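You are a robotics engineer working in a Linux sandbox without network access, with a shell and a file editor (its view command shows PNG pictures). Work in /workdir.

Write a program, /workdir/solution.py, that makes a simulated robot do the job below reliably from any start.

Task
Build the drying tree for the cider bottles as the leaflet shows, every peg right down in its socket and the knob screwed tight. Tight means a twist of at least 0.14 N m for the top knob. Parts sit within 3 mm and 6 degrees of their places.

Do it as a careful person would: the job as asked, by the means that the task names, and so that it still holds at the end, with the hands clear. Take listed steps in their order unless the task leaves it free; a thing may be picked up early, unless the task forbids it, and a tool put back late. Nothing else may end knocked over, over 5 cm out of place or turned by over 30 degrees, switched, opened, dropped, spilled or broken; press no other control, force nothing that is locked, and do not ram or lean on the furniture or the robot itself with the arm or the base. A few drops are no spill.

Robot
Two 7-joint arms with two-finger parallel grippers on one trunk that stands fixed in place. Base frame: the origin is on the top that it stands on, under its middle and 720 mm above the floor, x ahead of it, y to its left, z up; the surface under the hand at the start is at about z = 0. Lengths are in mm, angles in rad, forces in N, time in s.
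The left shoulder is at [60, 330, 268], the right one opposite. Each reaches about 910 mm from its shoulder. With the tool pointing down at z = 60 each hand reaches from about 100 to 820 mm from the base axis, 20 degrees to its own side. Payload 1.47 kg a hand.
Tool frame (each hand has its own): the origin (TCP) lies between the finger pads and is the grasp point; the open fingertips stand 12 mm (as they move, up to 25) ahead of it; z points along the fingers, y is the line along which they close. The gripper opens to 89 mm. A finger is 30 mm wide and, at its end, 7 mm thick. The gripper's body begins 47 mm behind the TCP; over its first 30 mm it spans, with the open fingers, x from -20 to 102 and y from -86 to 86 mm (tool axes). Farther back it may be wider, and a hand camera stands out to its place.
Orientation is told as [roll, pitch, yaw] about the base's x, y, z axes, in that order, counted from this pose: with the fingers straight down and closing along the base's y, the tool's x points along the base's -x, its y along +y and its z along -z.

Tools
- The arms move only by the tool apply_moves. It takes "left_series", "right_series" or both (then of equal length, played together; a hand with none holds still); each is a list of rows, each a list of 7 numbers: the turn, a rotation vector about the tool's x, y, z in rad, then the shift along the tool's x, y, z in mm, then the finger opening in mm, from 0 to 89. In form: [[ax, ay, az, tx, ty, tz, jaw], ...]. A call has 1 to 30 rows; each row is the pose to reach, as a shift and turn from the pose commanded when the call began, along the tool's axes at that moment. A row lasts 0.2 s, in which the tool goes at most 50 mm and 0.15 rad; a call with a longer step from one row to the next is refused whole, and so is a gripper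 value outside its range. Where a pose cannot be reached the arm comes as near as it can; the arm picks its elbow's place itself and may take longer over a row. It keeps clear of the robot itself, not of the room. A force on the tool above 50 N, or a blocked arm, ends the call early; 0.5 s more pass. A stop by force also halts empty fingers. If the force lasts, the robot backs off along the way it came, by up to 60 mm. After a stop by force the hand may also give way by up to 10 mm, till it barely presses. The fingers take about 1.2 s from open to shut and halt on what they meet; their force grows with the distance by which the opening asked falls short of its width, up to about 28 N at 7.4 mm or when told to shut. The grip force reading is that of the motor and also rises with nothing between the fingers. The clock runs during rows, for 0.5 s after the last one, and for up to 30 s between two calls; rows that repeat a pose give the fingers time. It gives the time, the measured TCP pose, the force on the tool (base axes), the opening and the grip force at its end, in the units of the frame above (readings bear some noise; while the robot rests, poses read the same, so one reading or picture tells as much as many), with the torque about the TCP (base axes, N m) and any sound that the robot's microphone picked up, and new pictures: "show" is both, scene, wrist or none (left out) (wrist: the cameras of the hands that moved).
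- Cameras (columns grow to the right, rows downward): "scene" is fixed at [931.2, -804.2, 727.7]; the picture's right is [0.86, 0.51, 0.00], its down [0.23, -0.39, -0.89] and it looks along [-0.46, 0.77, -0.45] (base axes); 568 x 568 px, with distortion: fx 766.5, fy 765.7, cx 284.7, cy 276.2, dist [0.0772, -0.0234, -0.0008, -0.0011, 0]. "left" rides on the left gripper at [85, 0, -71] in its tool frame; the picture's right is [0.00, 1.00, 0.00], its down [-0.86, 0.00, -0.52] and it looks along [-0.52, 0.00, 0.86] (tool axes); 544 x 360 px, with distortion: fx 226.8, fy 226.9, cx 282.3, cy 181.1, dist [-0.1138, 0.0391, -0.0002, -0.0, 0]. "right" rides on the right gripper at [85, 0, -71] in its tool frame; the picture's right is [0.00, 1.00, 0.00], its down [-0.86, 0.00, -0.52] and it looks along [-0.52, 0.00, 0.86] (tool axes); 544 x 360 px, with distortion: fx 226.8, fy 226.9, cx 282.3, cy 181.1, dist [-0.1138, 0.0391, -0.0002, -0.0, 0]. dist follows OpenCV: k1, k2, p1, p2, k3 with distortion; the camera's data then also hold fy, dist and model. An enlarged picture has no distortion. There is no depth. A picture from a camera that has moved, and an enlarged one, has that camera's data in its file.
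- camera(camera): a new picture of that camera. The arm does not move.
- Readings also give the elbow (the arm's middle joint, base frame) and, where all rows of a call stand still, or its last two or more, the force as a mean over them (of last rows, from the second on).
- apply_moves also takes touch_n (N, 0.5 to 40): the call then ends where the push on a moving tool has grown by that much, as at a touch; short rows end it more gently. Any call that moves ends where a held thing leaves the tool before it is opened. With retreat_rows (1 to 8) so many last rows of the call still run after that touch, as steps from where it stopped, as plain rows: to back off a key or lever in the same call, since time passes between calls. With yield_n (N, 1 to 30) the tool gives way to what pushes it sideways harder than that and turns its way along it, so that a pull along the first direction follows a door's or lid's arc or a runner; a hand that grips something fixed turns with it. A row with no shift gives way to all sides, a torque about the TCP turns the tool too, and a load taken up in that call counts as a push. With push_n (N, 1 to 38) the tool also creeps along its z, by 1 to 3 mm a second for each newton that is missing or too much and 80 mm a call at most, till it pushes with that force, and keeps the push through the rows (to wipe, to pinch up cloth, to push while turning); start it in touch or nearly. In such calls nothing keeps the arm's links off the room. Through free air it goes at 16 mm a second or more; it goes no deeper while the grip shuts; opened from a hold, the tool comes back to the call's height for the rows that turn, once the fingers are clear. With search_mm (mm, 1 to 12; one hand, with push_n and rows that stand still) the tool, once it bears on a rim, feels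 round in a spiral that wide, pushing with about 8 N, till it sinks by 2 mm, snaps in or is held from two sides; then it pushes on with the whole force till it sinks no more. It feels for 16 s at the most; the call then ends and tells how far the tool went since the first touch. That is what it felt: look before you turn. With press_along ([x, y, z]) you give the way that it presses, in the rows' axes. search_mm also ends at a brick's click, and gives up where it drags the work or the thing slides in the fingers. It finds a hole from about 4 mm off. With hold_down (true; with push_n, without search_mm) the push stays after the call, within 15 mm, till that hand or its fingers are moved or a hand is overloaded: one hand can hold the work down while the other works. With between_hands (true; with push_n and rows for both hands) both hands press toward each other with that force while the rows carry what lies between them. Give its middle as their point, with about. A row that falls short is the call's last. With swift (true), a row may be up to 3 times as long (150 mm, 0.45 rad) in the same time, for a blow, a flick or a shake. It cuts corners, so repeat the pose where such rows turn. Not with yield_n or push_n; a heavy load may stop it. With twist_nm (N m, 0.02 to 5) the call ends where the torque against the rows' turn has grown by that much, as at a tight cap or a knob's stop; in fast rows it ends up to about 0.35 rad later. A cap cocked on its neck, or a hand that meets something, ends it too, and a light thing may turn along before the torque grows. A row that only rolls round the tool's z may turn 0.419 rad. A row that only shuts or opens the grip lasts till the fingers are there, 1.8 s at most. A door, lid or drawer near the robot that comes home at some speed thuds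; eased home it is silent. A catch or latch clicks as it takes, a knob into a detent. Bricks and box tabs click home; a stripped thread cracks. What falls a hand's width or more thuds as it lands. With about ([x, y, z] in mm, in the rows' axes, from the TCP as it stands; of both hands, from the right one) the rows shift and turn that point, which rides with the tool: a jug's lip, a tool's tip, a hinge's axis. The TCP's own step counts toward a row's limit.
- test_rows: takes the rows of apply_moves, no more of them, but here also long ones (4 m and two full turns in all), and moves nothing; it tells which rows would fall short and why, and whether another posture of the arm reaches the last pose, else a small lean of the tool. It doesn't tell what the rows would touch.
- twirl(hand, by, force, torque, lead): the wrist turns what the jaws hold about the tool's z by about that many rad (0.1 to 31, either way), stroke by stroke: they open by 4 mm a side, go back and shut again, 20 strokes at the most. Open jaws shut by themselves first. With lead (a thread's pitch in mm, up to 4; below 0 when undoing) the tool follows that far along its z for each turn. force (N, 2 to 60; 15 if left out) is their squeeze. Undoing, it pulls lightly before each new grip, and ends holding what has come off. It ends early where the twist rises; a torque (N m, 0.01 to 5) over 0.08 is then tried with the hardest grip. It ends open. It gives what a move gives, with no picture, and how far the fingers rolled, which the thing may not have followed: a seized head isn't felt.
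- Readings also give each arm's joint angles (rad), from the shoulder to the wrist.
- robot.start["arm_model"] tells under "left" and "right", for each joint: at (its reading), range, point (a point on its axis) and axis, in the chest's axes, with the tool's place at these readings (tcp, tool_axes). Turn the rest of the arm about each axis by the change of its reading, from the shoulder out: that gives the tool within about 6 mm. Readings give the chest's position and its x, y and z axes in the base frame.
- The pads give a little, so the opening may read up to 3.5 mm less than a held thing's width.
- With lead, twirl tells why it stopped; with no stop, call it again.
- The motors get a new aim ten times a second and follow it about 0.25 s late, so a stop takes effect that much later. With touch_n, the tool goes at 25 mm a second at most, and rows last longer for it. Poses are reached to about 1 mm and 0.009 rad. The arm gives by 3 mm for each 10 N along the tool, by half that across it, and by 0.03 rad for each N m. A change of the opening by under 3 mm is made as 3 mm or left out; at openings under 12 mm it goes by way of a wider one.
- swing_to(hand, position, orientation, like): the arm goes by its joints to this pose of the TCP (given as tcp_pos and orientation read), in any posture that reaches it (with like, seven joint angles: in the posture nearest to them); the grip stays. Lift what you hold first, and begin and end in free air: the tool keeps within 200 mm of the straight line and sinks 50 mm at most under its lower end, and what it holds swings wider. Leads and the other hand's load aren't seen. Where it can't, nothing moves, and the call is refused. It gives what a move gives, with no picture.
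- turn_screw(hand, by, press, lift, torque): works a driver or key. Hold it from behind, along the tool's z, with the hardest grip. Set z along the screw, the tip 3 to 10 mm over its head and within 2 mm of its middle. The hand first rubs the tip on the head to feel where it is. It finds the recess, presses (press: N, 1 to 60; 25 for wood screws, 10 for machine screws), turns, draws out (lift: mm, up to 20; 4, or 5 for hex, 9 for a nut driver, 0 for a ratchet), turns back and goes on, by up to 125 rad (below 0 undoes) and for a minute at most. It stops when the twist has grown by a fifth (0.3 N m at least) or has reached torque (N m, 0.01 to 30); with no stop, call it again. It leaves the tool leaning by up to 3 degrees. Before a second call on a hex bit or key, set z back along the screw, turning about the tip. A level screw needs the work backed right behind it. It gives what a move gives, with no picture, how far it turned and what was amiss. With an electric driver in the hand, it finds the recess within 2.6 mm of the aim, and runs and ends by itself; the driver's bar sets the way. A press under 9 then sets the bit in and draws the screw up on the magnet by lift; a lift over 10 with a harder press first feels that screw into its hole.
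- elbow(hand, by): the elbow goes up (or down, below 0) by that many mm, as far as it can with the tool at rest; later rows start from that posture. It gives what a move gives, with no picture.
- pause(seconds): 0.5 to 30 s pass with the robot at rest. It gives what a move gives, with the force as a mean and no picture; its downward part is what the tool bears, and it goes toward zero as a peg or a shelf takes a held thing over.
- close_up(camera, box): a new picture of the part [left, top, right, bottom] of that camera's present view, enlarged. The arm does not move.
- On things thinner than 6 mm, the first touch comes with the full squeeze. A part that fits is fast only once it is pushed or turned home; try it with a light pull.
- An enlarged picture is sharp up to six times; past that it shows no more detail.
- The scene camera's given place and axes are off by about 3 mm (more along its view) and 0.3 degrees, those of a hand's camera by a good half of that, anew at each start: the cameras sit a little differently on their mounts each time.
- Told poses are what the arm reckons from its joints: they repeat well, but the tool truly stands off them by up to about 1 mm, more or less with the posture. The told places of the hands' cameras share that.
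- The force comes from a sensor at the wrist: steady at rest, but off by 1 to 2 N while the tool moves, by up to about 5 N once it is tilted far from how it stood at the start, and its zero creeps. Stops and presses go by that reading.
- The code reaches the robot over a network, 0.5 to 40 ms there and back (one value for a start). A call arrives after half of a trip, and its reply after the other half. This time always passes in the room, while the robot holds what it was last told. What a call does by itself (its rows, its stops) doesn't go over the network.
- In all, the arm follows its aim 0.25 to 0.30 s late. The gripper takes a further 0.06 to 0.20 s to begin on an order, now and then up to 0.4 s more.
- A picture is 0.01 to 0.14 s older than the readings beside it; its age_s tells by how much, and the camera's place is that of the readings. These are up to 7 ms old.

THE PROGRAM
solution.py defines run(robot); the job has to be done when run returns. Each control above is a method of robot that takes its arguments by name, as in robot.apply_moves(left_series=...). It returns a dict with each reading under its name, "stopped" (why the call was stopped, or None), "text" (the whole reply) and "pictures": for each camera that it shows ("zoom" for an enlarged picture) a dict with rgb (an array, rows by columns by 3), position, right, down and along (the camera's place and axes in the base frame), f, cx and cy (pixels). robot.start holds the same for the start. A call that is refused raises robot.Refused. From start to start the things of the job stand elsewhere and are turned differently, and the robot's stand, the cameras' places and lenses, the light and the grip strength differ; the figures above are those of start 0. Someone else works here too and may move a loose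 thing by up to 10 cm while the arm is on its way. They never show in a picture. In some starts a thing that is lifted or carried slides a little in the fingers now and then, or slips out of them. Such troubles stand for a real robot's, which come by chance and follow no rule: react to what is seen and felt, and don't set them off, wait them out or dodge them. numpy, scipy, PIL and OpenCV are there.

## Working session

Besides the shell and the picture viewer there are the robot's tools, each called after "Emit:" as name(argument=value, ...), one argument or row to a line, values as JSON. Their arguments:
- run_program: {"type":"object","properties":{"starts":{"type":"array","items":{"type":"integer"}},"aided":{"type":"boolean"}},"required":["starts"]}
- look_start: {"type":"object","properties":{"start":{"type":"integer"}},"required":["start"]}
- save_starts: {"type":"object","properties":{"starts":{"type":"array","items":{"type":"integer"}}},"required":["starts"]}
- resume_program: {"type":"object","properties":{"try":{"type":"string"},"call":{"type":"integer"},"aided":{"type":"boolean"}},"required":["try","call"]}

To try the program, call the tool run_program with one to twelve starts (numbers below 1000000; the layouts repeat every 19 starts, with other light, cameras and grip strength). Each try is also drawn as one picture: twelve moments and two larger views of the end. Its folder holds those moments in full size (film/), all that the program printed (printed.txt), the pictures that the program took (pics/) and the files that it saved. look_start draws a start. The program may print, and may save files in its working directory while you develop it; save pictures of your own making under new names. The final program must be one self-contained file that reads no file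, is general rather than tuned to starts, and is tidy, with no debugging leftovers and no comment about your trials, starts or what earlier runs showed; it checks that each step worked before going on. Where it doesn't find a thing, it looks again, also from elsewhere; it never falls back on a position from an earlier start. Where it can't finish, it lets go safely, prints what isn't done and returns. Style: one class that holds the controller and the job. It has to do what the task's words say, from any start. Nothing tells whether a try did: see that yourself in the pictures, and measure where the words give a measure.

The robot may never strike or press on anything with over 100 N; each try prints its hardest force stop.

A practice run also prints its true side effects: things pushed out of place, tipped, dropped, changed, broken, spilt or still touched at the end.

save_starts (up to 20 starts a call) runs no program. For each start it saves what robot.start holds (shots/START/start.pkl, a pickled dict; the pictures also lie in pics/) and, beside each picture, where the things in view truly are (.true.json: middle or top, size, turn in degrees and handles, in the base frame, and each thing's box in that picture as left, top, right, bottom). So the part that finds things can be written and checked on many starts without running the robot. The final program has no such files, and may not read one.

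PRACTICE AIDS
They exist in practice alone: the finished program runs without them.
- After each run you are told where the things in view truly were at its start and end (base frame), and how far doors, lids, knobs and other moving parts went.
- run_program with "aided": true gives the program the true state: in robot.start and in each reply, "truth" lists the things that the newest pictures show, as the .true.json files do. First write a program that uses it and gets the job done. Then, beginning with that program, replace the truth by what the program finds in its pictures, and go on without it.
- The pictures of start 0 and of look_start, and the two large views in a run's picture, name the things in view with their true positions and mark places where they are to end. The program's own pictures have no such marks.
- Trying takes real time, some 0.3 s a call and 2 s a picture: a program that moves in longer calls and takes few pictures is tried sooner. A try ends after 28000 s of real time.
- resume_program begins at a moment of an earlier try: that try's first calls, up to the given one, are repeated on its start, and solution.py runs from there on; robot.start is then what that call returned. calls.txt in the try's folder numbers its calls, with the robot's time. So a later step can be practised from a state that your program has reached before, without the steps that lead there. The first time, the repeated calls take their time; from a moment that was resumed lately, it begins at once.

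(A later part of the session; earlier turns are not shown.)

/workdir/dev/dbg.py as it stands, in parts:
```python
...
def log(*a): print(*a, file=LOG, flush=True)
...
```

Emit:
run_program(
  starts=[19,20,21,24,28,32],
  aided=true,
)

```text
start 19: the program ran to its end; ended at 696 s after 461 calls; force stops 1, the hardest at 57 N; side effects: none; picture: runs/027_start19/film.png
truly, at the start (base frame, mm): drip dish middle [292.0, 221.0, 35.0], turned 170.0 degrees; red tier middle [390.0, -150.0, 68.0], turned 82.0 degrees; green tier middle [291.0, 669.0, 63.0], turned -170.0 degrees; bottle peg middle [239.0, -95.0, 66.0], turned 77.0 degrees; bottle peg middle [251.0, -45.0, 66.0], turned 77.0 degrees; bottle peg middle [263.0, 6.0, 66.0], turned 77.0 degrees; bottle peg middle [188.0, -83.0, 66.0], turned 77.0 degrees; bottle peg middle [200.0, -33.0, 66.0], turned 77.0 degrees; bottle peg middle [212.0, 18.0, 66.0], turned 77.0 degrees; bottle peg middle [313.0, 405.0, 66.0], turned 87.0 degrees; bottle peg middle [316.0, 457.0, 66.0], turned 87.0 degrees; bottle peg middle [318.0, 509.0, 66.0], turned 87.0 degrees; bottle peg middle [261.0, 408.0, 66.0], turned 87.0 degrees; bottle peg middle [264.0, 460.0, 66.0], turned 87.0 degrees; bottle peg middle [267.0, 512.0, 66.0], turned 87.0 degrees; top knob middle [440.0, 601.0, 18.0], turned 54.0 degrees
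truly, at the end (base frame, mm): drip dish middle [292.0, 221.0, 35.0], turned 170.0 degrees; red tier middle [292.0, 221.0, 118.0], turned 50.0 degrees; green tier middle [292.0, 220.0, 228.0], turned 80.0 degrees; bottle peg middle [239.0, -95.0, 66.0], turned 77.0 degrees; bottle peg middle [251.0, -45.0, 66.0], turned 77.0 degrees; bottle peg middle [263.0, 6.0, 66.0], turned 77.0 degrees; bottle peg middle [188.0, -83.0, 66.0], turned 77.0 degrees; bottle peg middle [200.0, -33.0, 66.0], turned 77.0 degrees; bottle peg middle [212.0, 18.0, 66.0], turned 77.0 degrees; bottle peg middle [313.0, 405.0, 66.0], turned 87.0 degrees; bottle peg middle [316.0, 457.0, 66.0], turned 87.0 degrees; bottle peg middle [318.0, 509.0, 66.0], turned 87.0 degrees; bottle peg middle [261.0, 408.0, 66.0], turned 87.0 degrees; bottle peg middle [264.0, 460.0, 66.0], turned 87.0 degrees; bottle peg middle [267.0, 512.0, 66.0], turned 87.0 degrees; top knob middle [440.0, 601.0, 18.0], turned 54.0 degrees
Setback: the red slipped out of the right hand
Setback: the green slipped out of the left hand
Setback: not found: green
Setback: not found: green
Setback: not found: green
Setback: not found: green
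Setback: not found: green
Setback: not found: green
Setback: not found: green
Not done: the green tier, the knob, the green tier's pegs, centring the tiers, parking the hands
['red@poised', 'green@poised'] calls 461 t 696.2 cpu 80

start 20: the program ran to its end; ended at 354 s after 191 calls; force stops 0; side effects: tree knob is still touched; picture: runs/027_start20/film.png
truly, at the start (base frame, mm): drip dish middle [344.0, 94.0, 35.0], turned -132.0 degrees; red tier middle [270.0, -194.0, 68.0], turned -68.0 degrees; green tier middle [581.0, 35.0, 63.0], turned -130.0 degrees; bottle peg middle [91.0, -146.0, 66.0], turned 32.0 degrees; bottle peg middle [135.0, -118.0, 66.0], turned 32.0 degrees; bottle peg middle [179.0, -90.0, 66.0], turned 32.0 degrees; bottle peg middle [63.0, -102.0, 66.0], turned 32.0 degrees; bottle peg middle [107.0, -74.0, 66.0], turned 32.0 degrees; bottle peg middle [151.0, -46.0, 66.0], turned 32.0 degrees; bottle peg middle [510.0, 213.0, 66.0], turned 68.0 degrees; bottle peg middle [529.0, 261.0, 66.0], turned 68.0 degrees; bottle peg middle [549.0, 309.0, 66.0], turned 68.0 degrees; bottle peg middle [462.0, 232.0, 66.0], turned 68.0 degrees; bottle peg middle [481.0, 280.0, 66.0], turned 68.0 degrees; bottle peg middle [501.0, 328.0, 66.0], turned 68.0 degrees; top knob middle [778.0, 249.0, 18.0], turned 18.0 degrees
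truly, at the end (base frame, mm): drip dish middle [344.0, 94.0, 35.0], turned -132.0 degrees; red tier middle [344.0, 94.0, 118.0], turned -11.0 degrees; green tier middle [344.0, 94.0, 228.0], turned -101.0 degrees; bottle peg middle [91.0, -146.0, 66.0], turned 32.0 degrees; bottle peg middle [135.0, -118.0, 66.0], turned 32.0 degrees; bottle peg middle [179.0, -90.0, 66.0], turned 32.0 degrees; bottle peg middle [63.0, -102.0, 66.0], turned 32.0 degrees; bottle peg middle [107.0, -74.0, 66.0], turned 32.0 degrees; bottle peg middle [151.0, -46.0, 66.0], turned 32.0 degrees; bottle peg middle [510.0, 213.0, 66.0], turned 68.0 degrees; bottle peg middle [529.0, 261.0, 66.0], turned 68.0 degrees; bottle peg middle [549.0, 309.0, 66.0], turned 68.0 degrees; bottle peg middle [462.0, 232.0, 66.0], turned 68.0 degrees; bottle peg middle [481.0, 280.0, 66.0], turned 68.0 degrees; bottle peg middle [501.0, 328.0, 66.0], turned 68.0 degrees; top knob middle [647.0, 338.0, 81.0], turned -72.0 degrees
Setback: the red slipped out of the left hand
Setback: the green slipped out of the left hand
Setback: the knob slipped out of the left hand
Setback: the left arm finds no free way
Setback: the left arm finds no free way
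Setback: the left arm finds no free way
Setback: the left arm finds no free way
Setback: the left arm finds no free way
Setback: the left arm finds no free way
Setback: the left arm finds no free way
Not done: the knob, the green tier's pegs, centring the tiers, parking the hands
['red@lift', 'green@lift', 'knob@way'] calls 191 t 353.5 cpu 97

start 21: the program ran to its end; ended at 221 s after 114 calls; force stops 0; side effects: none; picture: runs/027_start21/film.png
truly, at the start (base frame, mm): drip dish middle [342.0, 107.0, 35.0], turned -144.0 degrees; red tier middle [294.0, -175.0, 68.0], turned -69.0 degrees; green tier middle [653.0, 153.0, 63.0], turned 165.0 degrees; bottle peg middle [150.0, -130.0, 66.0], turned 54.0 degrees; bottle peg middle [180.0, -88.0, 66.0], turned 54.0 degrees; bottle peg middle [211.0, -46.0, 66.0], turned 54.0 degrees; bottle peg middle [108.0, -99.0, 66.0], turned 54.0 degrees; bottle peg middle [138.0, -57.0, 66.0], turned 54.0 degrees; bottle peg middle [169.0, -15.0, 66.0], turned 54.0 degrees; bottle peg middle [523.0, 243.0, 66.0], turned 25.0 degrees; bottle peg middle [570.0, 266.0, 66.0], turned 25.0 degrees; bottle peg middle [617.0, 288.0, 66.0], turned 25.0 degrees; bottle peg middle [501.0, 290.0, 66.0], turned 25.0 degrees; bottle peg middle [548.0, 313.0, 66.0], turned 25.0 degrees; bottle peg middle [595.0, 335.0, 66.0], turned 25.0 degrees; top knob middle [696.0, 367.0, 18.0], turned 76.0 degrees
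truly, at the end (base frame, mm): drip dish middle [342.0, 107.0, 35.0], turned -144.0 degrees; red tier middle [342.0, 107.0, 118.0], turned -83.0 degrees; green tier middle [435.0, 142.0, 42.0], turned 77.0 degrees; bottle peg middle [150.0, -130.0, 66.0], turned 54.0 degrees; bottle peg middle [180.0, -88.0, 66.0], turned 54.0 degrees; bottle peg middle [211.0, -46.0, 66.0], turned 54.0 degrees; bottle peg middle [108.0, -99.0, 66.0], turned 54.0 degrees; bottle peg middle [138.0, -57.0, 66.0], turned 54.0 degrees; bottle peg middle [169.0, -15.0, 66.0], turned 54.0 degrees; bottle peg middle [523.0, 243.0, 66.0], turned 25.0 degrees; bottle peg middle [570.0, 266.0, 66.0], turned 25.0 degrees; bottle peg middle [617.0, 288.0, 66.0], turned 25.0 degrees; bottle peg middle [501.0, 290.0, 66.0], turned 25.0 degrees; bottle peg middle [548.0, 313.0, 66.0], turned 25.0 degrees; bottle peg middle [595.0, 335.0, 66.0], turned 25.0 degrees; top knob middle [696.0, 367.0, 18.0], turned 76.0 degrees
Setback: the red slipped out of the left hand
Setback: the green slipped out of the left hand
Setback: the left arm finds no free way
Setback: the left arm finds no free way
Setback: the left arm finds no free way
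Setback: the left arm finds no free way
Setback: the left arm finds no free way
Setback: the left arm finds no free way
Setback: the left arm finds no free way
Not done: the green tier, the knob, the green tier's pegs, centring the tiers, parking the hands
['red@lift', 'green@way'] calls 114 t 221.5 cpu 58

start 24: the program ran to its end; ended at 778 s after 482 calls; force stops 0; side effects: none; picture: runs/027_start24/film.png
truly, at the start (base frame, mm): drip dish middle [416.0, 66.0, 35.0], turned -126.0 degrees; red tier middle [329.0, -200.0, 68.0], turned 38.0 degrees; green tier middle [639.0, 185.0, 63.0], turned 175.0 degrees; bottle peg middle [158.0, -134.0, 66.0], turned 57.0 degrees; bottle peg middle [186.0, -90.0, 66.0], turned 57.0 degrees; bottle peg middle [215.0, -47.0, 66.0], turned 57.0 degrees; bottle peg middle [114.0, -105.0, 66.0], turned 57.0 degrees; bottle peg middle [143.0, -62.0, 66.0], turned 57.0 degrees; bottle peg middle [171.0, -18.0, 66.0], turned 57.0 degrees; bottle peg middle [520.0, 319.0, 66.0], turned 26.0 degrees; bottle peg middle [567.0, 341.0, 66.0], turned 26.0 degrees; bottle peg middle [614.0, 364.0, 66.0], turned 26.0 degrees; bottle peg middle [497.0, 365.0, 66.0], turned 26.0 degrees; bottle peg middle [544.0, 388.0, 66.0], turned 26.0 degrees; bottle peg middle [591.0, 411.0, 66.0], turned 26.0 degrees; top knob middle [767.0, 287.0, 18.0], turned -37.0 degrees
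truly, at the end (base frame, mm): drip dish middle [415.0, 66.0, 35.0], turned -126.0 degrees; red tier middle [415.0, 66.0, 118.0], turned -66.0 degrees; green tier middle [415.0, 66.0, 228.0], turned 144.0 degrees; bottle peg middle [158.0, -134.0, 66.0], turned 57.0 degrees; bottle peg middle [186.0, -90.0, 66.0], turned 57.0 degrees; bottle peg middle [215.0, -47.0, 66.0], turned 57.0 degrees; bottle peg middle [114.0, -105.0, 66.0], turned 57.0 degrees; bottle peg middle [143.0, -62.0, 66.0], turned 57.0 degrees; bottle peg middle [171.0, -18.0, 66.0], turned 57.0 degrees; bottle peg middle [520.0, 319.0, 66.0], turned 26.0 degrees; bottle peg middle [567.0, 341.0, 66.0], turned 26.0 degrees; bottle peg middle [614.0, 364.0, 66.0], turned 26.0 degrees; bottle peg middle [497.0, 365.0, 66.0], turned 26.0 degrees; bottle peg middle [544.0, 388.0, 66.0], turned 26.0 degrees; bottle peg middle [591.0, 411.0, 66.0], turned 26.0 degrees; top knob middle [767.0, 287.0, 18.0], turned -37.0 degrees
Setback: the red slipped out of the left hand
Setback: the green slipped out of the left hand
Setback: not found: green
Setback: not found: green
Setback: not found: green
Setback: not found: green
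Setback: not found: green
Setback: not found: green
Setback: not found: green
Not done: the green tier, the knob, the green tier's pegs, centring the tiers, parking the hands
['red@way', 'green@poised'] calls 482 t 778.0 cpu 123

start 28: the program ran to its end; ended at 265 s after 137 calls; force stops 0; side effects: tree lower is still touched; picture: runs/027_start28/film.png
truly, at the start (base frame, mm): drip dish middle [357.0, 84.0, 35.0], turned 61.0 degrees; red tier middle [268.0, -221.0, 68.0], turned 164.0 degrees; green tier middle [645.0, 145.0, 63.0], turned 43.0 degrees; bottle peg middle [140.0, -163.0, 66.0], turned 35.0 degrees; bottle peg middle [183.0, -133.0, 66.0], turned 35.0 degrees; bottle peg middle [225.0, -103.0, 66.0], turned 35.0 degrees; bottle peg middle [110.0, -120.0, 66.0], turned 35.0 degrees; bottle peg middle [153.0, -90.0, 66.0], turned 35.0 degrees; bottle peg middle [195.0, -60.0, 66.0], turned 35.0 degrees; bottle peg middle [569.0, 275.0, 66.0], turned 36.0 degrees; bottle peg middle [611.0, 305.0, 66.0], turned 36.0 degrees; bottle peg middle [653.0, 336.0, 66.0], turned 36.0 degrees; bottle peg middle [538.0, 317.0, 66.0], turned 36.0 degrees; bottle peg middle [580.0, 347.0, 66.0], turned 36.0 degrees; bottle peg middle [622.0, 378.0, 66.0], turned 36.0 degrees; top knob middle [774.0, 284.0, 18.0], turned 28.0 degrees
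truly, at the end (base frame, mm): drip dish middle [357.0, 84.0, 35.0], turned 61.0 degrees; red tier middle [359.0, 84.0, 134.0], turned -105.0 degrees; green tier middle [645.0, 145.0, 63.0], turned 43.0 degrees; bottle peg middle [140.0, -163.0, 66.0], turned 35.0 degrees; bottle peg middle [183.0, -133.0, 66.0], turned 35.0 degrees; bottle peg middle [225.0, -103.0, 66.0], turned 35.0 degrees; bottle peg middle [110.0, -120.0, 66.0], turned 35.0 degrees; bottle peg middle [153.0, -90.0, 66.0], turned 35.0 degrees; bottle peg middle [195.0, -60.0, 66.0], turned 35.0 degrees; bottle peg middle [569.0, 275.0, 66.0], turned 36.0 degrees; bottle peg middle [611.0, 305.0, 66.0], turned 36.0 degrees; bottle peg middle [653.0, 336.0, 66.0], turned 36.0 degrees; bottle peg middle [538.0, 317.0, 66.0], turned 36.0 degrees; bottle peg middle [580.0, 347.0, 66.0], turned 36.0 degrees; bottle peg middle [622.0, 378.0, 66.0], turned 36.0 degrees; top knob middle [774.0, 284.0, 18.0], turned 28.0 degrees
Setback: the red slipped out of the left hand
Setback: the red does not go into its place
Setback: the red does not go into its place
Setback: the red tier does not go on its spigot
Setback: the red tier does not go on its spigot
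Setback: the red tier does not go on its spigot
Setback: the red tier does not go on its spigot
Setback: the red tier does not go on its spigot
Not done: the red tier, the red tier's pegs, the green tier, the knob, the green tier's pegs, centring the tiers, parking the hands
['red@way'] calls 137 t 265.2 cpu 36

start 32: the program ran to its end; ended at 1121 s after 566 calls; force stops 0; side effects: tree knob on the floor; tree leaflet is still touched; picture: runs/027_start32/film.png
truly, at the start (base frame, mm): drip dish middle [258.0, 290.0, 35.0], turned -90.0 degrees; red tier middle [464.0, 33.0, 68.0], turned 18.0 degrees; green tier middle [483.0, 465.0, 63.0], turned 91.0 degrees; bottle peg middle [258.0, -56.0, 66.0], turned 106.0 degrees; bottle peg middle [244.0, -6.0, 66.0], turned 106.0 degrees; bottle peg middle [230.0, 44.0, 66.0], turned 106.0 degrees; bottle peg middle [208.0, -70.0, 66.0], turned 106.0 degrees; bottle peg middle [194.0, -20.0, 66.0], turned 106.0 degrees; bottle peg middle [180.0, 30.0, 66.0], turned 106.0 degrees; bottle peg middle [249.0, 483.0, 66.0], turned 86.0 degrees; bottle peg middle [253.0, 535.0, 66.0], turned 86.0 degrees; bottle peg middle [256.0, 587.0, 66.0], turned 86.0 degrees; bottle peg middle [197.0, 486.0, 66.0], turned 86.0 degrees; bottle peg middle [201.0, 538.0, 66.0], turned 86.0 degrees; bottle peg middle [204.0, 590.0, 66.0], turned 86.0 degrees; top knob middle [465.0, 569.0, 18.0], turned 101.0 degrees
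truly, at the end (base frame, mm): drip dish middle [258.0, 290.0, 35.0], turned -90.0 degrees; red tier middle [258.0, 291.0, 118.0], turned 149.0 degrees; green tier middle [258.0, 291.0, 228.0], turned 59.0 degrees; bottle peg middle [258.0, -56.0, 66.0], turned 106.0 degrees; bottle peg middle [244.0, -6.0, 66.0], turned 106.0 degrees; bottle peg middle [230.0, 44.0, 66.0], turned 106.0 degrees; bottle peg middle [208.0, -70.0, 66.0], turned 106.0 degrees; bottle peg middle [194.0, -20.0, 66.0], turned 106.0 degrees; bottle peg middle [180.0, 30.0, 66.0], turned 106.0 degrees; bottle peg middle [249.0, 483.0, 66.0], turned 86.0 degrees; bottle peg middle [253.0, 535.0, 66.0], turned 86.0 degrees; bottle peg middle [256.0, 587.0, 66.0], turned 86.0 degrees; bottle peg middle [197.0, 486.0, 66.0], turned 86.0 degrees; bottle peg middle [201.0, 538.0, 66.0], turned 86.0 degrees; bottle peg middle [204.0, 590.0, 66.0], turned 86.0 degrees; top knob middle [1164.0, 432.0, -701.0], turned 134.0 degrees
Setback: the red slipped out of the right hand
Setback: can't get a good hold of the red
Setback: the green slipped out of the left hand
Setback: the knob slipped out of the left hand
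Setback: not found: knob
Setback: the knob is not where it was
Setback: the knob is not where it was
Setback: the knob is not where it was
Setback: the knob is not where it was
Setback: the knob is not where it was
Setback: the knob is not where it was
Not done: the knob, the green tier's pegs, centring the tiers, parking the hands
['red@lift', 'green@lift', 'knob@lift'] calls 566 t 1121.3 cpu 360
```

```bash
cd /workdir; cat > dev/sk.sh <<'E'
#!/bin/bash
# skeleton of a log: sk.sh RUN [from] [to]
grep -v -E '^  [0-9]+ [0-9.]+ (apply|swing)|^  travel' /workdir/runs/$1/log.txt | cut -c1-${4:-190} | sed -n "${2:-1},${3:-400}p"
E
chmod +x dev/sk.sh; grep -n -i -E "force|stop" runs/027_start19/log.txt | grep -v TOUCH | cut -c1-400 | head; dev/sk.sh 027_start32 22 130
```

```text
66:right_grasp_force: 27.0
177:right_grasp_force: 0.0
190:  126 237.0 swing l  [290.8, 284.8, 304.6] [-0.018, 0.057, 1.841] F [0.3, -0.3, 1.3] w 24.4 0.1 ['stops so far: 1, the hardest at 57 N', 'stopped (left hand): the force on the tool passed its limit at 57 N (the readings are from after the stop)']
193:  127 238.5 swing l  [305.0, 315.5, 259.6] [0.002, -0.002, 1.571] F [-0.3, 0.0, -0.4] w 26.8 0.0 ['stops so far: 1, the hardest at 57 N']
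195:  128 240.4 apply l  [305.1, 315.1, 260.1] [0.002, -0.002, 1.571] F [0.0, -0.2, 0.1] w 88.9 0.2 ['stops so far: 1, the hardest at 57 N']
197:  131 242.2 swing l  [266.5, 262.4, 390.8] [0.0, -0.003, 2.089] F [0.1, -0.4, 0.0] w 88.9 0.0 ['stops so far: 1, the hardest at 57 N']
199:  133 243.9 swing l  [249.1, 345.9, 344.6] [0.157, 0.08, 2.601] F [-0.1, -0.1, 0.4] w 88.9 0.1 ['stops so far: 1, the hardest at 57 N']
200:  134 245.8 swing l  [116.3, 511.6, 326.7] [0.168, 0.029, -2.787] F [0.2, -0.2, 0.0] w 88.9 0.2 ['stops so far: 1, the hardest at 57 N']
201:  135 247.1 swing l  [44.9, 451.4, 390.0] [0.0, 0.0, -2.094] F [-0.1, -0.3, 0.0] w 88.9 0.0 ['stops so far: 1, the hardest at 57 N']
204:  137 249.1 swing l  [301.3, 570.0, 420.6] [0.0, -0.002, -2.354] F [-0.1, -0.4, 0.4] w 88.9 0.1 ['stops so far: 1, the hardest at 57 N']
mount [0.72 1.14 1.21] [0.24 0.6  0.06]
35 t=46.1 inspect right dish
  37 measure dish True share 0.95 [257.81 290.29   0.03] yaw -0.0 moved [-0.61 -1.58 -0.55] err [-0.22  0.28  0.03] yaw -0.0 tilt 0.0/0
  38 measure dish True share 0.93 [257.65 290.1    0.44] yaw -0.3 moved [-0.15 -0.2   0.41] err [-0.36  0.06  0.44] yaw -0.3 tilt 0.1/0
38 t=47.7 put_tier red
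38 t=47.7 take red
38 t=47.7 fetch red right 0.0
  44 measure red True share 0.87 [464.09  33.03   0.21] yaw 18.4 moved [ 1.39  1.01 -0.54] err [ 0.07 -0.08 -0.29] yaw 0.4 tilt 0.1/0
  46 measure red True share 0.88 [464.14  33.03  -0.05] yaw 18.4 moved [ 0.05 -0.01 -0.26] err [ 0.08 -0.12 -0.55] yaw 0.4 tilt 0.1/0
DROP red lift [465.12  32.26 140.05]
53 SLIP the red slipped out of the right hand  0.0
right_grasp_force: 22.0
right_joint angles: [0.719, 0.239, 0.014, 1.721, -0.005, 1.182, -0.108]
right_elbow: [149.8, -250.2, 540.1]
right joints allow a turn about the tool's z of: [3.142, -2.967]
chest position: [0.0, -0.0, 268.0]
chest axes: [[1.0, 0.0, 0.0], [0.0, 1.0, 0.0], [0.0, 0.0, 1.0]]
53 FAIL in put_tier: the red slipped out of the right hand
53 t=70.5 back_out
55 t=73.5 find
56 t=73.5 circle red
  fit_fallen 1 red [390. -60.  25.] share 0.91 [409.58 -21.33  59.39] tilt 110
  circle True [409.58 -21.33  59.39] err [ 0.12 -0.22 -0.12] yaw 2.4 tilt 110.4/110 {'red'}
68 t=89.4 put_tier red
68 t=89.4 take red
68 t=89.4 pick_up red
80 t=136.3 set_down left red
83 t=146.1 release left red table
85 t=149.2 find
86 t=149.2 circle red
  fit_fallen 2 red [460.  40.  25.] share 0.92 [483.91  65.55  59.72] tilt 110
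  circle True [483.91  65.55  59.72] err [ 0.   -1.08  0.19] yaw -0.3 tilt 110.4/110 {'red'}
94 t=161.9 pick_up red
101 t=198.9 set_down left red
104 t=208.8 release left red table
106 t=211.9 find
107 t=211.9 circle red
  fit_fallen 3 red [420.  95.  25.] share 0.91 [422.85 124.09  59.53] tilt 110
  circle True [422.85 124.09  59.53] err [-0.17 -1.18  0.02] yaw 2.1 tilt 110.4/110 {'red'}
115 t=223.4 pick_up red
122 t=260.8 set_down left red
125 t=270.3 release left red table
127 t=273.5 find
128 t=273.5 circle red
  fit_fallen 4 red [385. 155.  25.] share 0.91 [363.91 175.86  58.81] tilt 110
  circle True [363.91 175.86  58.81] err [ 0.13 -0.67 -0.51] yaw -29.4 tilt 110.2/110 {'red'}
136 t=284.9 pick_up red
143 t=322.2 set_down left red
148 t=336.6 release left red table
150 t=339.7 find
151 t=339.7 circle red
  fit_fallen 5 red [475.  45.  25.] share 0.91 [464.71  31.49   0.44] tilt 0
  161 measure red True share 0.87 [464.8   31.2    0.28] yaw -90.3 moved [ 0.09 -0.28 -0.16] err [-0.22 -0.76 -0.22] yaw -0.3 tilt 0.0/0
  circle True [464.8   31.2    0.28] err [-0.22 -0.76 -0.22] yaw -0.3 tilt 0.0/0 set()
161 t=351.3 fetch red right 0.0
  168 measure red True share 0.88 [465.08  32.08   0.13] yaw -89.9 moved [ 0.29  0.87 -0.15] err [-0.01 -0.03 -0.37] yaw 0.1 tilt 0.1/0
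  170 measure red True share 0.84 [464.85  32.47  -0.21] yaw -89.9 moved [-0.24  0.39 -0.35] err [-0.27  0.31 -0.71] yaw 0.1 tilt 0.2/0
175 FAIL in take: can't get a good hold of the red
175 FAIL in put_tier: can't get a good hold of the red
175 t=395.0 back_out
176 t=396.6 put_tier red
176 t=396.6 take red
176 t=396.6 bring right red dish
  180 load red  shares [0.74 0.48] slid [-0.19  0.1  -0.45] [ 0.07  0.18 -0.08] err [ 0.39 -0.21  0.53] yaw -0.1 tilt 0.2/0
  180 measure dish True share 0.96 [257.52 290.41   0.03] yaw -0.3 moved [-0.29  0.12  0.  ] err [-0.48  0.39  0.03] yaw -0.3 tilt 0.0/0
181 t=402.1 push_down right 10
  short 0.3
182 t=406.3 release right red dish
  185 measure red True share 0.90 [257.63 290.81  50.4 ] yaw -30.7 moved [0.1  0.43 0.37] err [-0.36 -0.28 -0.1 ] yaw 0.3 tilt 0.1/0
185 t=409.5 put_tier green
185 t=409.5 take green
185 t=409.5 fetch green left 0.0
  192 measure green True share 0.91 [483.62 464.01   0.34] yaw -29.3 moved [-2.46 -2.09 -0.85] err [ 0.52 -1.04 -0.16] yaw -0.3 tilt 0.1/0
  194 measure green True share 0.91 [483.63 463.85   0.14] yaw -29.3 moved [ 0.01 -0.15 -0.2 ] err [ 0.5  -1.22 -0.36] yaw -0.3 tilt 0.1/0
DROP green lift [483.46 463.53 140.43]
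201 SLIP the green slipped out of the left hand : 88.8
right_grasp_force: 0.0
right_joint angles: [-0.756, -0.412, -0.019, 1.887, -0.007, 1.667, 0.012]
right_elbow: [9.1, -282.9, 558.0]
left joints allow a turn about the tool's z of: [3.316, -2.793]
chest position: [0.0, -0.0, 268.0]
chest axes: [[1.0, 0.0, 0.0], [0.0, 1.0, 0.0], [0.0, 0.0, 1.0]]
201 FAIL in put_tier: the green slipped out of the left hand
201 t=434.1 back_out
203 t=437.3 find
204 t=437.3 circle green
  fit_fallen 6 green [495. 480.  25.] share 0.92 [484.14 462.58   0.2 ] tilt 0
  212 measure green True share 0.88 [484.27 462.55   0.31] yaw 150.5 moved [ 0.13 -0.02  0.12] err [ 0.2  -1.35 -0.19] yaw -0.5 tilt 0.1/0
  circle True [484.27 462.55   0.31] err [ 0.2  -1.35 -0.19] yaw -0.5 tilt 0.1/0 set()
212 t=447.1 put_tier green
212 t=447.1 take green
212 t=447.1 fetch green left 0.0
  216 measure green True share 0.91 [483.85 463.    -0.19] yaw 150.5 moved [-0.42  0.45 -0.51] err [-0.25 -1.02 -0.69] yaw -0.5 tilt 0.1/0
  218 measure green True share 0.91 [483.83 462.89   0.09] yaw 150.5 moved [-0.03 -0.11  0.29] err [-0.29 -1.16 -0.41] yaw -0.5 tilt 0.1/0
223 t=479.7 bring left green red
  226 load green  shares [0.89 0.5 ] slid [0.65 0.7  0.05] [0.   0.11 0.11] err [ 0.16 -1.06  0.33] yaw -0.7 tilt 0.1/0
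  226 measure red True share 0.79 [258.23 290.01  50.3 ] yaw -31.2 moved [ 0.6 -0.8 -0.1] err [ 0.3  -1.09 -0.2 ] yaw -0.2 tilt 0.1/0
227 t=484.0 push_down left 10
  short -0.3
228 t=488.2 release left green red
  231 measure green True share 0.92 [258.14 289.97 165.26] yaw 118.9 moved [-0.2   0.13 -0.04] err [ 0.   -0.98 -0.24] yaw -0.1 tilt 0.1/0
231 t=491.4 put_knob
231 t=491.4 take knob
231 t=491.4 fetch knob left 0.0
  237 measure knob True share 0.86 [464.68 568.46   0.15] yaw 11.2 moved [2.43 2.75 0.33] err [-0.34 -0.55  0.15] yaw 0.2 tilt 0.1/0
  239 measure knob True share 0.84 [464.66 568.62   0.06] yaw 11.2 moved [-0.02  0.16 -0.09] err [-0.36 -0.38  0.06] yaw 0.2 tilt 0.0/0
DROP knob lift [464.47 568.7  139.26]
246 SLIP the knob slipped out of the left hand : 88.8
right_grasp_force: 0.1
```

```bash
cd /workdir && grep -h -A1 fit_fallen runs/027_start{19,20,21,24,28}/log.txt | grep -v '^--' | cut -c1-130 | head -70; echo; grep -A1 "fit_fallen.*knob" runs/027_start32/log.txt | grep -v '^--'| cut -c1-130 | head -30
```

```text
  fit_fallen 1 red [275. 225.  25.] share 0.79 [291.45 219.    50.28] tilt 0
  circle True [291.45 219.    50.28] err [-0.5  -1.98 -0.22] yaw 0.2 tilt 0.0/0 {'red'}
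  fit_fallen 2 red [365.   0.  25.] share 0.88 [353.17  -1.74  -0.14] tilt 0
  84 measure red True share 0.87 [353.2   -1.72  -0.16] yaw -59.9 moved [ 0.03  0.02 -0.02] err [ 0.23 -0.64 -0.66] yaw 0.1 tilt 0
  fit_fallen 1 red [ 275. -190.   25.] share 0.91 [ 270.46 -194.16   -0.04] tilt 0
  70 measure red True share 0.89 [ 270.51 -193.44    0.37] yaw 52.5 moved [0.05 0.72 0.41] err [ 0.58  0.48 -0.13] yaw 0.5 tilt 0.
  fit_fallen 2 green [595.  30.  25.] share 0.86 [582.36  35.69  -0.19] tilt 0
  114 measure green True share 0.85 [582.5   35.72   0.01] yaw 109.7 moved [0.14 0.03 0.2 ] err [ 0.45  0.62 -0.49] yaw -0.3 tilt 
  fit_fallen 3 knob [620. 390.  25.] share 0.79 [616.24 386.48  35.54] tilt 180
  circle True [616.24 386.48  35.54] err [ 0.2  -0.46 -0.46] yaw -0.9 tilt 179.8/180 {'knob'}
  fit_fallen 1 red [ 295. -175.   25.] share 0.90 [ 292.42 -174.58   -0.32] tilt 0
  64 measure red True share 0.87 [ 292.42 -174.54   -0.39] yaw -8.9 moved [-0.    0.04 -0.06] err [ 0.31  0.48 -0.89] yaw 0.1 tilt
  fit_fallen 2 green [450. 145.  25.] share 0.86 [493.36 148.73  59.74] tilt 106
  circle True [493.36 148.73  59.74] err [-1.18 -0.44  0.12] yaw -0.2 tilt 106.4/106 {'green'}
  fit_fallen 1 red [380.  10.  25.] share 0.82 [378.26 -27.53  26.81] tilt 55
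  circle True [378.26 -27.53  26.81] err [-0.04 -0.57 -0.08] yaw 29.7 tilt 54.6/55 {'red'}
  fit_fallen 2 red [ 345. -150.   25.] share 0.89 [ 346.55 -148.12    0.11] tilt 0
  102 measure red True share 0.85 [ 346.58 -148.01    0.21] yaw 57.9 moved [0.03 0.11 0.1 ] err [-0.39  0.03 -0.29] yaw -0.1 tilt 
  fit_fallen 3 green [380.  55.  25.] share 0.27 [411.53  66.78 177.17] tilt 151
  circle False [380.  55.   0.] err [ -36.   -11.  -165.5] yaw -23.0 tilt 0.0/0 set()
  fit_fallen 4 green [380.  55.  25.] share 0.26 [395.55  62.6  188.63] tilt 156
  circle False [380.  55.   0.] err [ -35.   -11.  -165.5] yaw -24.0 tilt 0.0/0 set()
  fit_fallen 1 red [ 290. -145.   25.] share 0.81 [ 291.82 -145.82   -1.09] tilt 0
  71 measure red True share 0.83 [ 291.86 -146.13   -0.12] yaw -112.8 moved [ 0.04 -0.31  0.97] err [-0.05  0.69 -0.62] yaw 0.2 ti

  fit_fallen 7 knob [ 30. 780.  25.] share 0.39 [ 42.08 771.36  53.73] tilt 149
  circle False [ 30. 780.   0.] err [-1134.   348.   719.] yaw -14.0 tilt 0.0/90 set()
  fit_fallen 8 knob [ 25. 785.  25.] share 0.40 [ 63.13 779.78  46.19] tilt 63
  circle False [ 25. 785.   0.]  set()
  fit_fallen 9 knob [ 90. 400.  25.] share 0.33 [158.59 353.49  44.56] tilt 124
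  circle False [ 90. 400.   0.]  set()
  fit_fallen 10 knob [ 50. 745.  25.] share 0.38 [ 37.79 770.87  39.92] tilt 107
  circle False [ 50. 745.   0.]  set()
  fit_fallen 11 knob [ 50. 850.  25.] share 0.40 [ 37.77 831.93  28.97] tilt 97
  circle False [ 50. 850.   0.]  set()
  fit_fallen 12 knob [ 40. 465.  25.] share 0.23 [ 44.33 472.26  18.1 ] tilt 80
  circle False [ 40. 465.   0.]  set()
  fit_fallen 13 knob [140. 355.  25.] share 0.25 [157.51 326.67  20.49] tilt 91
  circle False [140. 355.   0.]  set()
  fit_fallen 14 knob [ 85. 555.  25.] share 0.25 [ 51.21 573.8   70.28] tilt 87
  circle False [ 85. 555.   0.]  set()
  fit_fallen 15 knob [ 60. 850.  25.] share 0.43 [ 90.92 864.07  67.41] tilt 113
  circle True [ 90.92 864.07  67.41] err [-1089.35   428.64   761.51] yaw 6.3 tilt 112.5/90 {'knob'}
  fit_fallen 16 knob [-50. 665.  25.] share 0.21 [-44.62 662.85  64.32] tilt 176
  circle False [-50. 665.   0.]  {'knob'}
  fit_fallen 17 knob [-25. 895.  25.] share 0.43 [-26.9  886.15  51.66] tilt 165
  circle True [-26.9  886.15  51.66]  {'knob'}
  fit_fallen 18 knob [-65. 860.  25.] share 0.47 [-92.86 884.99  27.81] tilt 66
  circle True [-92.86 884.99  27.81]  {'knob'}
  fit_fallen 19 knob [-55. 965.  25.] share 0.44 [-98.74 891.42  40.16] tilt 84
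  circle True [-98.74 891.42  40.16]  {'knob'}
  fit_fallen 20 knob [-75. 860.  25.] share 0.40 [-72.83 879.72  62.4 ] tilt 167
  circle False [-75. 860.   0.]  {'knob'}
  fit_fallen 21 knob [-75. 855.  25.] share 0.46 [-102.52  881.68   31.66] tilt 67
  circle True [-102.52  881.68   31.66]  {'knob'}
```

```bash
cd /workdir && dev/sk.sh 027_start28 32 75; grep -A22 "pick_up knob" runs/027_start20/log.txt | cut -c1-200 | head -40
```

```text
DROP red way [ 290.32 -145.21  151.03]
61 SLIP the red slipped out of the left hand dth: 88.8
right_grasp_force: 0.1
right_joint angles: [0.127, -0.555, -0.6, 1.88, -0.304, 1.726, 0.335]
right_elbow: [-53.0, -373.9, 540.0]
left joints allow a turn about the tool's z of: [3.142, -2.967]
chest position: [0.1, 0.0, 268.0]
chest axes: [[1.0, 0.0, 0.0], [0.0, 1.0, 0.0], [0.0, 0.0, 1.0]]
61 FAIL in put_tier: the red slipped out of the left hand
61 t=81.6 back_out
61 t=81.6 find
62 t=81.6 circle red
  fit_fallen 1 red [ 290. -145.   25.] share 0.81 [ 291.82 -145.82   -1.09] tilt 0
  71 measure red True share 0.83 [ 291.86 -146.13   -0.12] yaw -112.8 moved [ 0.04 -0.31  0.97] err [-0.05  0.69 -0.62] yaw 0.2 tilt 0.2/0
  circle True [ 291.86 -146.13   -0.12] err [-0.05  0.69 -0.62] yaw 0.2 tilt 0.2/0 set()
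71 t=97.0 put_tier red
71 t=97.0 take red
71 t=97.0 fetch red left 0.0
  76 measure red True share 0.90 [ 293.19 -146.34    0.07] yaw -112.7 moved [ 1.33 -0.21  0.18] err [ 1.12  0.63 -0.43] yaw 0.3 tilt 0.1/0
  78 measure red True share 0.86 [ 293.05 -146.49   -0.06] yaw -112.7 moved [-0.13 -0.15 -0.13] err [ 0.95  0.52 -0.56] yaw 0.3 tilt 0.1/0
83 t=142.6 bring left red dish
  86 load red  shares [0.4  0.39] slid [ 0. -0. -0.] [0. 0. 0.] err [0.68 0.34 2.34] yaw -4.5 tilt 0.1/0
  86 measure dish True share 0.93 [358.65  85.14   0.16] yaw -29.4 moved [0.91 0.17 0.08] err [1.63 1.14 0.16] yaw -0.4 tilt 0.0/0
87 t=147.8 push_down left 10
  short 17.5
89 FAIL in put_tier: the red does not go into its place
89 t=167.3 back_out
90 t=168.7 put_tier red
90 t=168.7 take red
90 t=168.7 bring left red dish
  95 load red  shares [0.4  0.37] slid [ 0. -0. -0.] [0. 0. 0.] err [1.2  0.05 0.54] yaw -13.3 tilt 0.3/1
  95 measure dish True share 0.89 [358.49  85.28  -0.  ] yaw -29.4 moved [-0.15  0.14 -0.16] err [ 1.48  1.27 -0.  ] yaw -0.4 tilt 0.0/0
96 t=174.3 push_down left 10
  short 17.3
98 FAIL in put_tier: the red does not go into its place
98 t=193.9 back_out
99 t=195.2 put_tier red
99 t=195.2 take red
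99 t=195.2 bring left red dish
  104 load red  shares [0.45 0.33] slid [ 0. -0. -0.] [0. 0. 0.] err [ 0.82  1.07 -1.06] yaw -15.0 tilt 0.1/1
  104 measure dish True share 0.86 [358.07  85.19  -0.11] yaw -29.4 moved [-0.43 -0.09 -0.11] err [ 1.06  1.19 -0.11] yaw -0.4 tilt 0.0/0
105 t=200.9 push_down left 10
  short 16.3
107 FAIL in put_tier: the red tier does not go on its spigot
178 t=303.2 pick_up knob
  179 315.9 apply l  [497.8, 342.0, 259.9] [0.002, -0.002, 2.096] F [-0.2, 0.3, 0.0] w 58.9 0.1 
  180 320.9 swing l  [650.2, 331.6, 91.4] [0.0, 0.752, -1.015] F [-1.1, 0.3, 1.0] w 58.9 0.0 
  travel left cost 39.3 posture off 0.04
  181 321.8 apply l  [636.2, 354.5, 64.7] [-0.002, 0.752, -1.017] F [-0.9, 0.1, 1.2] w 58.9 0.1 
  182 324.6 apply l {'touch_n': 5} [620.0, 380.7, 28.8] [0.007, 0.747, -1.012] F [-1.0, -0.1, 1.0] w 58.9 0.1 
  183 326.7 apply l  [620.0, 380.7, 28.8] [0.007, 0.747, -1.011] F [-0.9, 0.1, 1.2] w 36.8 22.6 
  184 328.0 apply l  [619.8, 380.7, 53.5] [0.007, 0.747, -1.011] F [-1.0, 0.4, 0.7] w 36.8 22.9 
  185 329.6 apply l  [659.8, 317.3, 134.8] [0.007, 0.747, -1.011] F [-0.9, 0.2, 0.7] w 36.8 22.5 
185 t=329.6 set_down left knob
185 FAIL in set_down: the left arm finds no free way
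185 FAIL in take: the left arm finds no free way
185 FAIL in put_knob: the left arm finds no free way
185 t=329.6 back_out
  186 334.1 apply l  [649.4, 331.1, 92.5] [-0.005, 0.747, -1.018] F [-0.9, 0.0, 0.7] w 36.8 22.0 
186 t=334.1 put_knob
186 t=334.1 take knob
186 t=334.1 set_down left knob
186 FAIL in set_down: the left arm finds no free way
186 FAIL in take: the left arm finds no free way
186 FAIL in put_knob: the left arm finds no free way
186 t=334.1 back_out
  187 338.0 apply l  [650.9, 332.0, 92.1] [0.002, 0.754, -1.012] F [-1.1, 0.2, 0.5] w 36.8 22.9 
```

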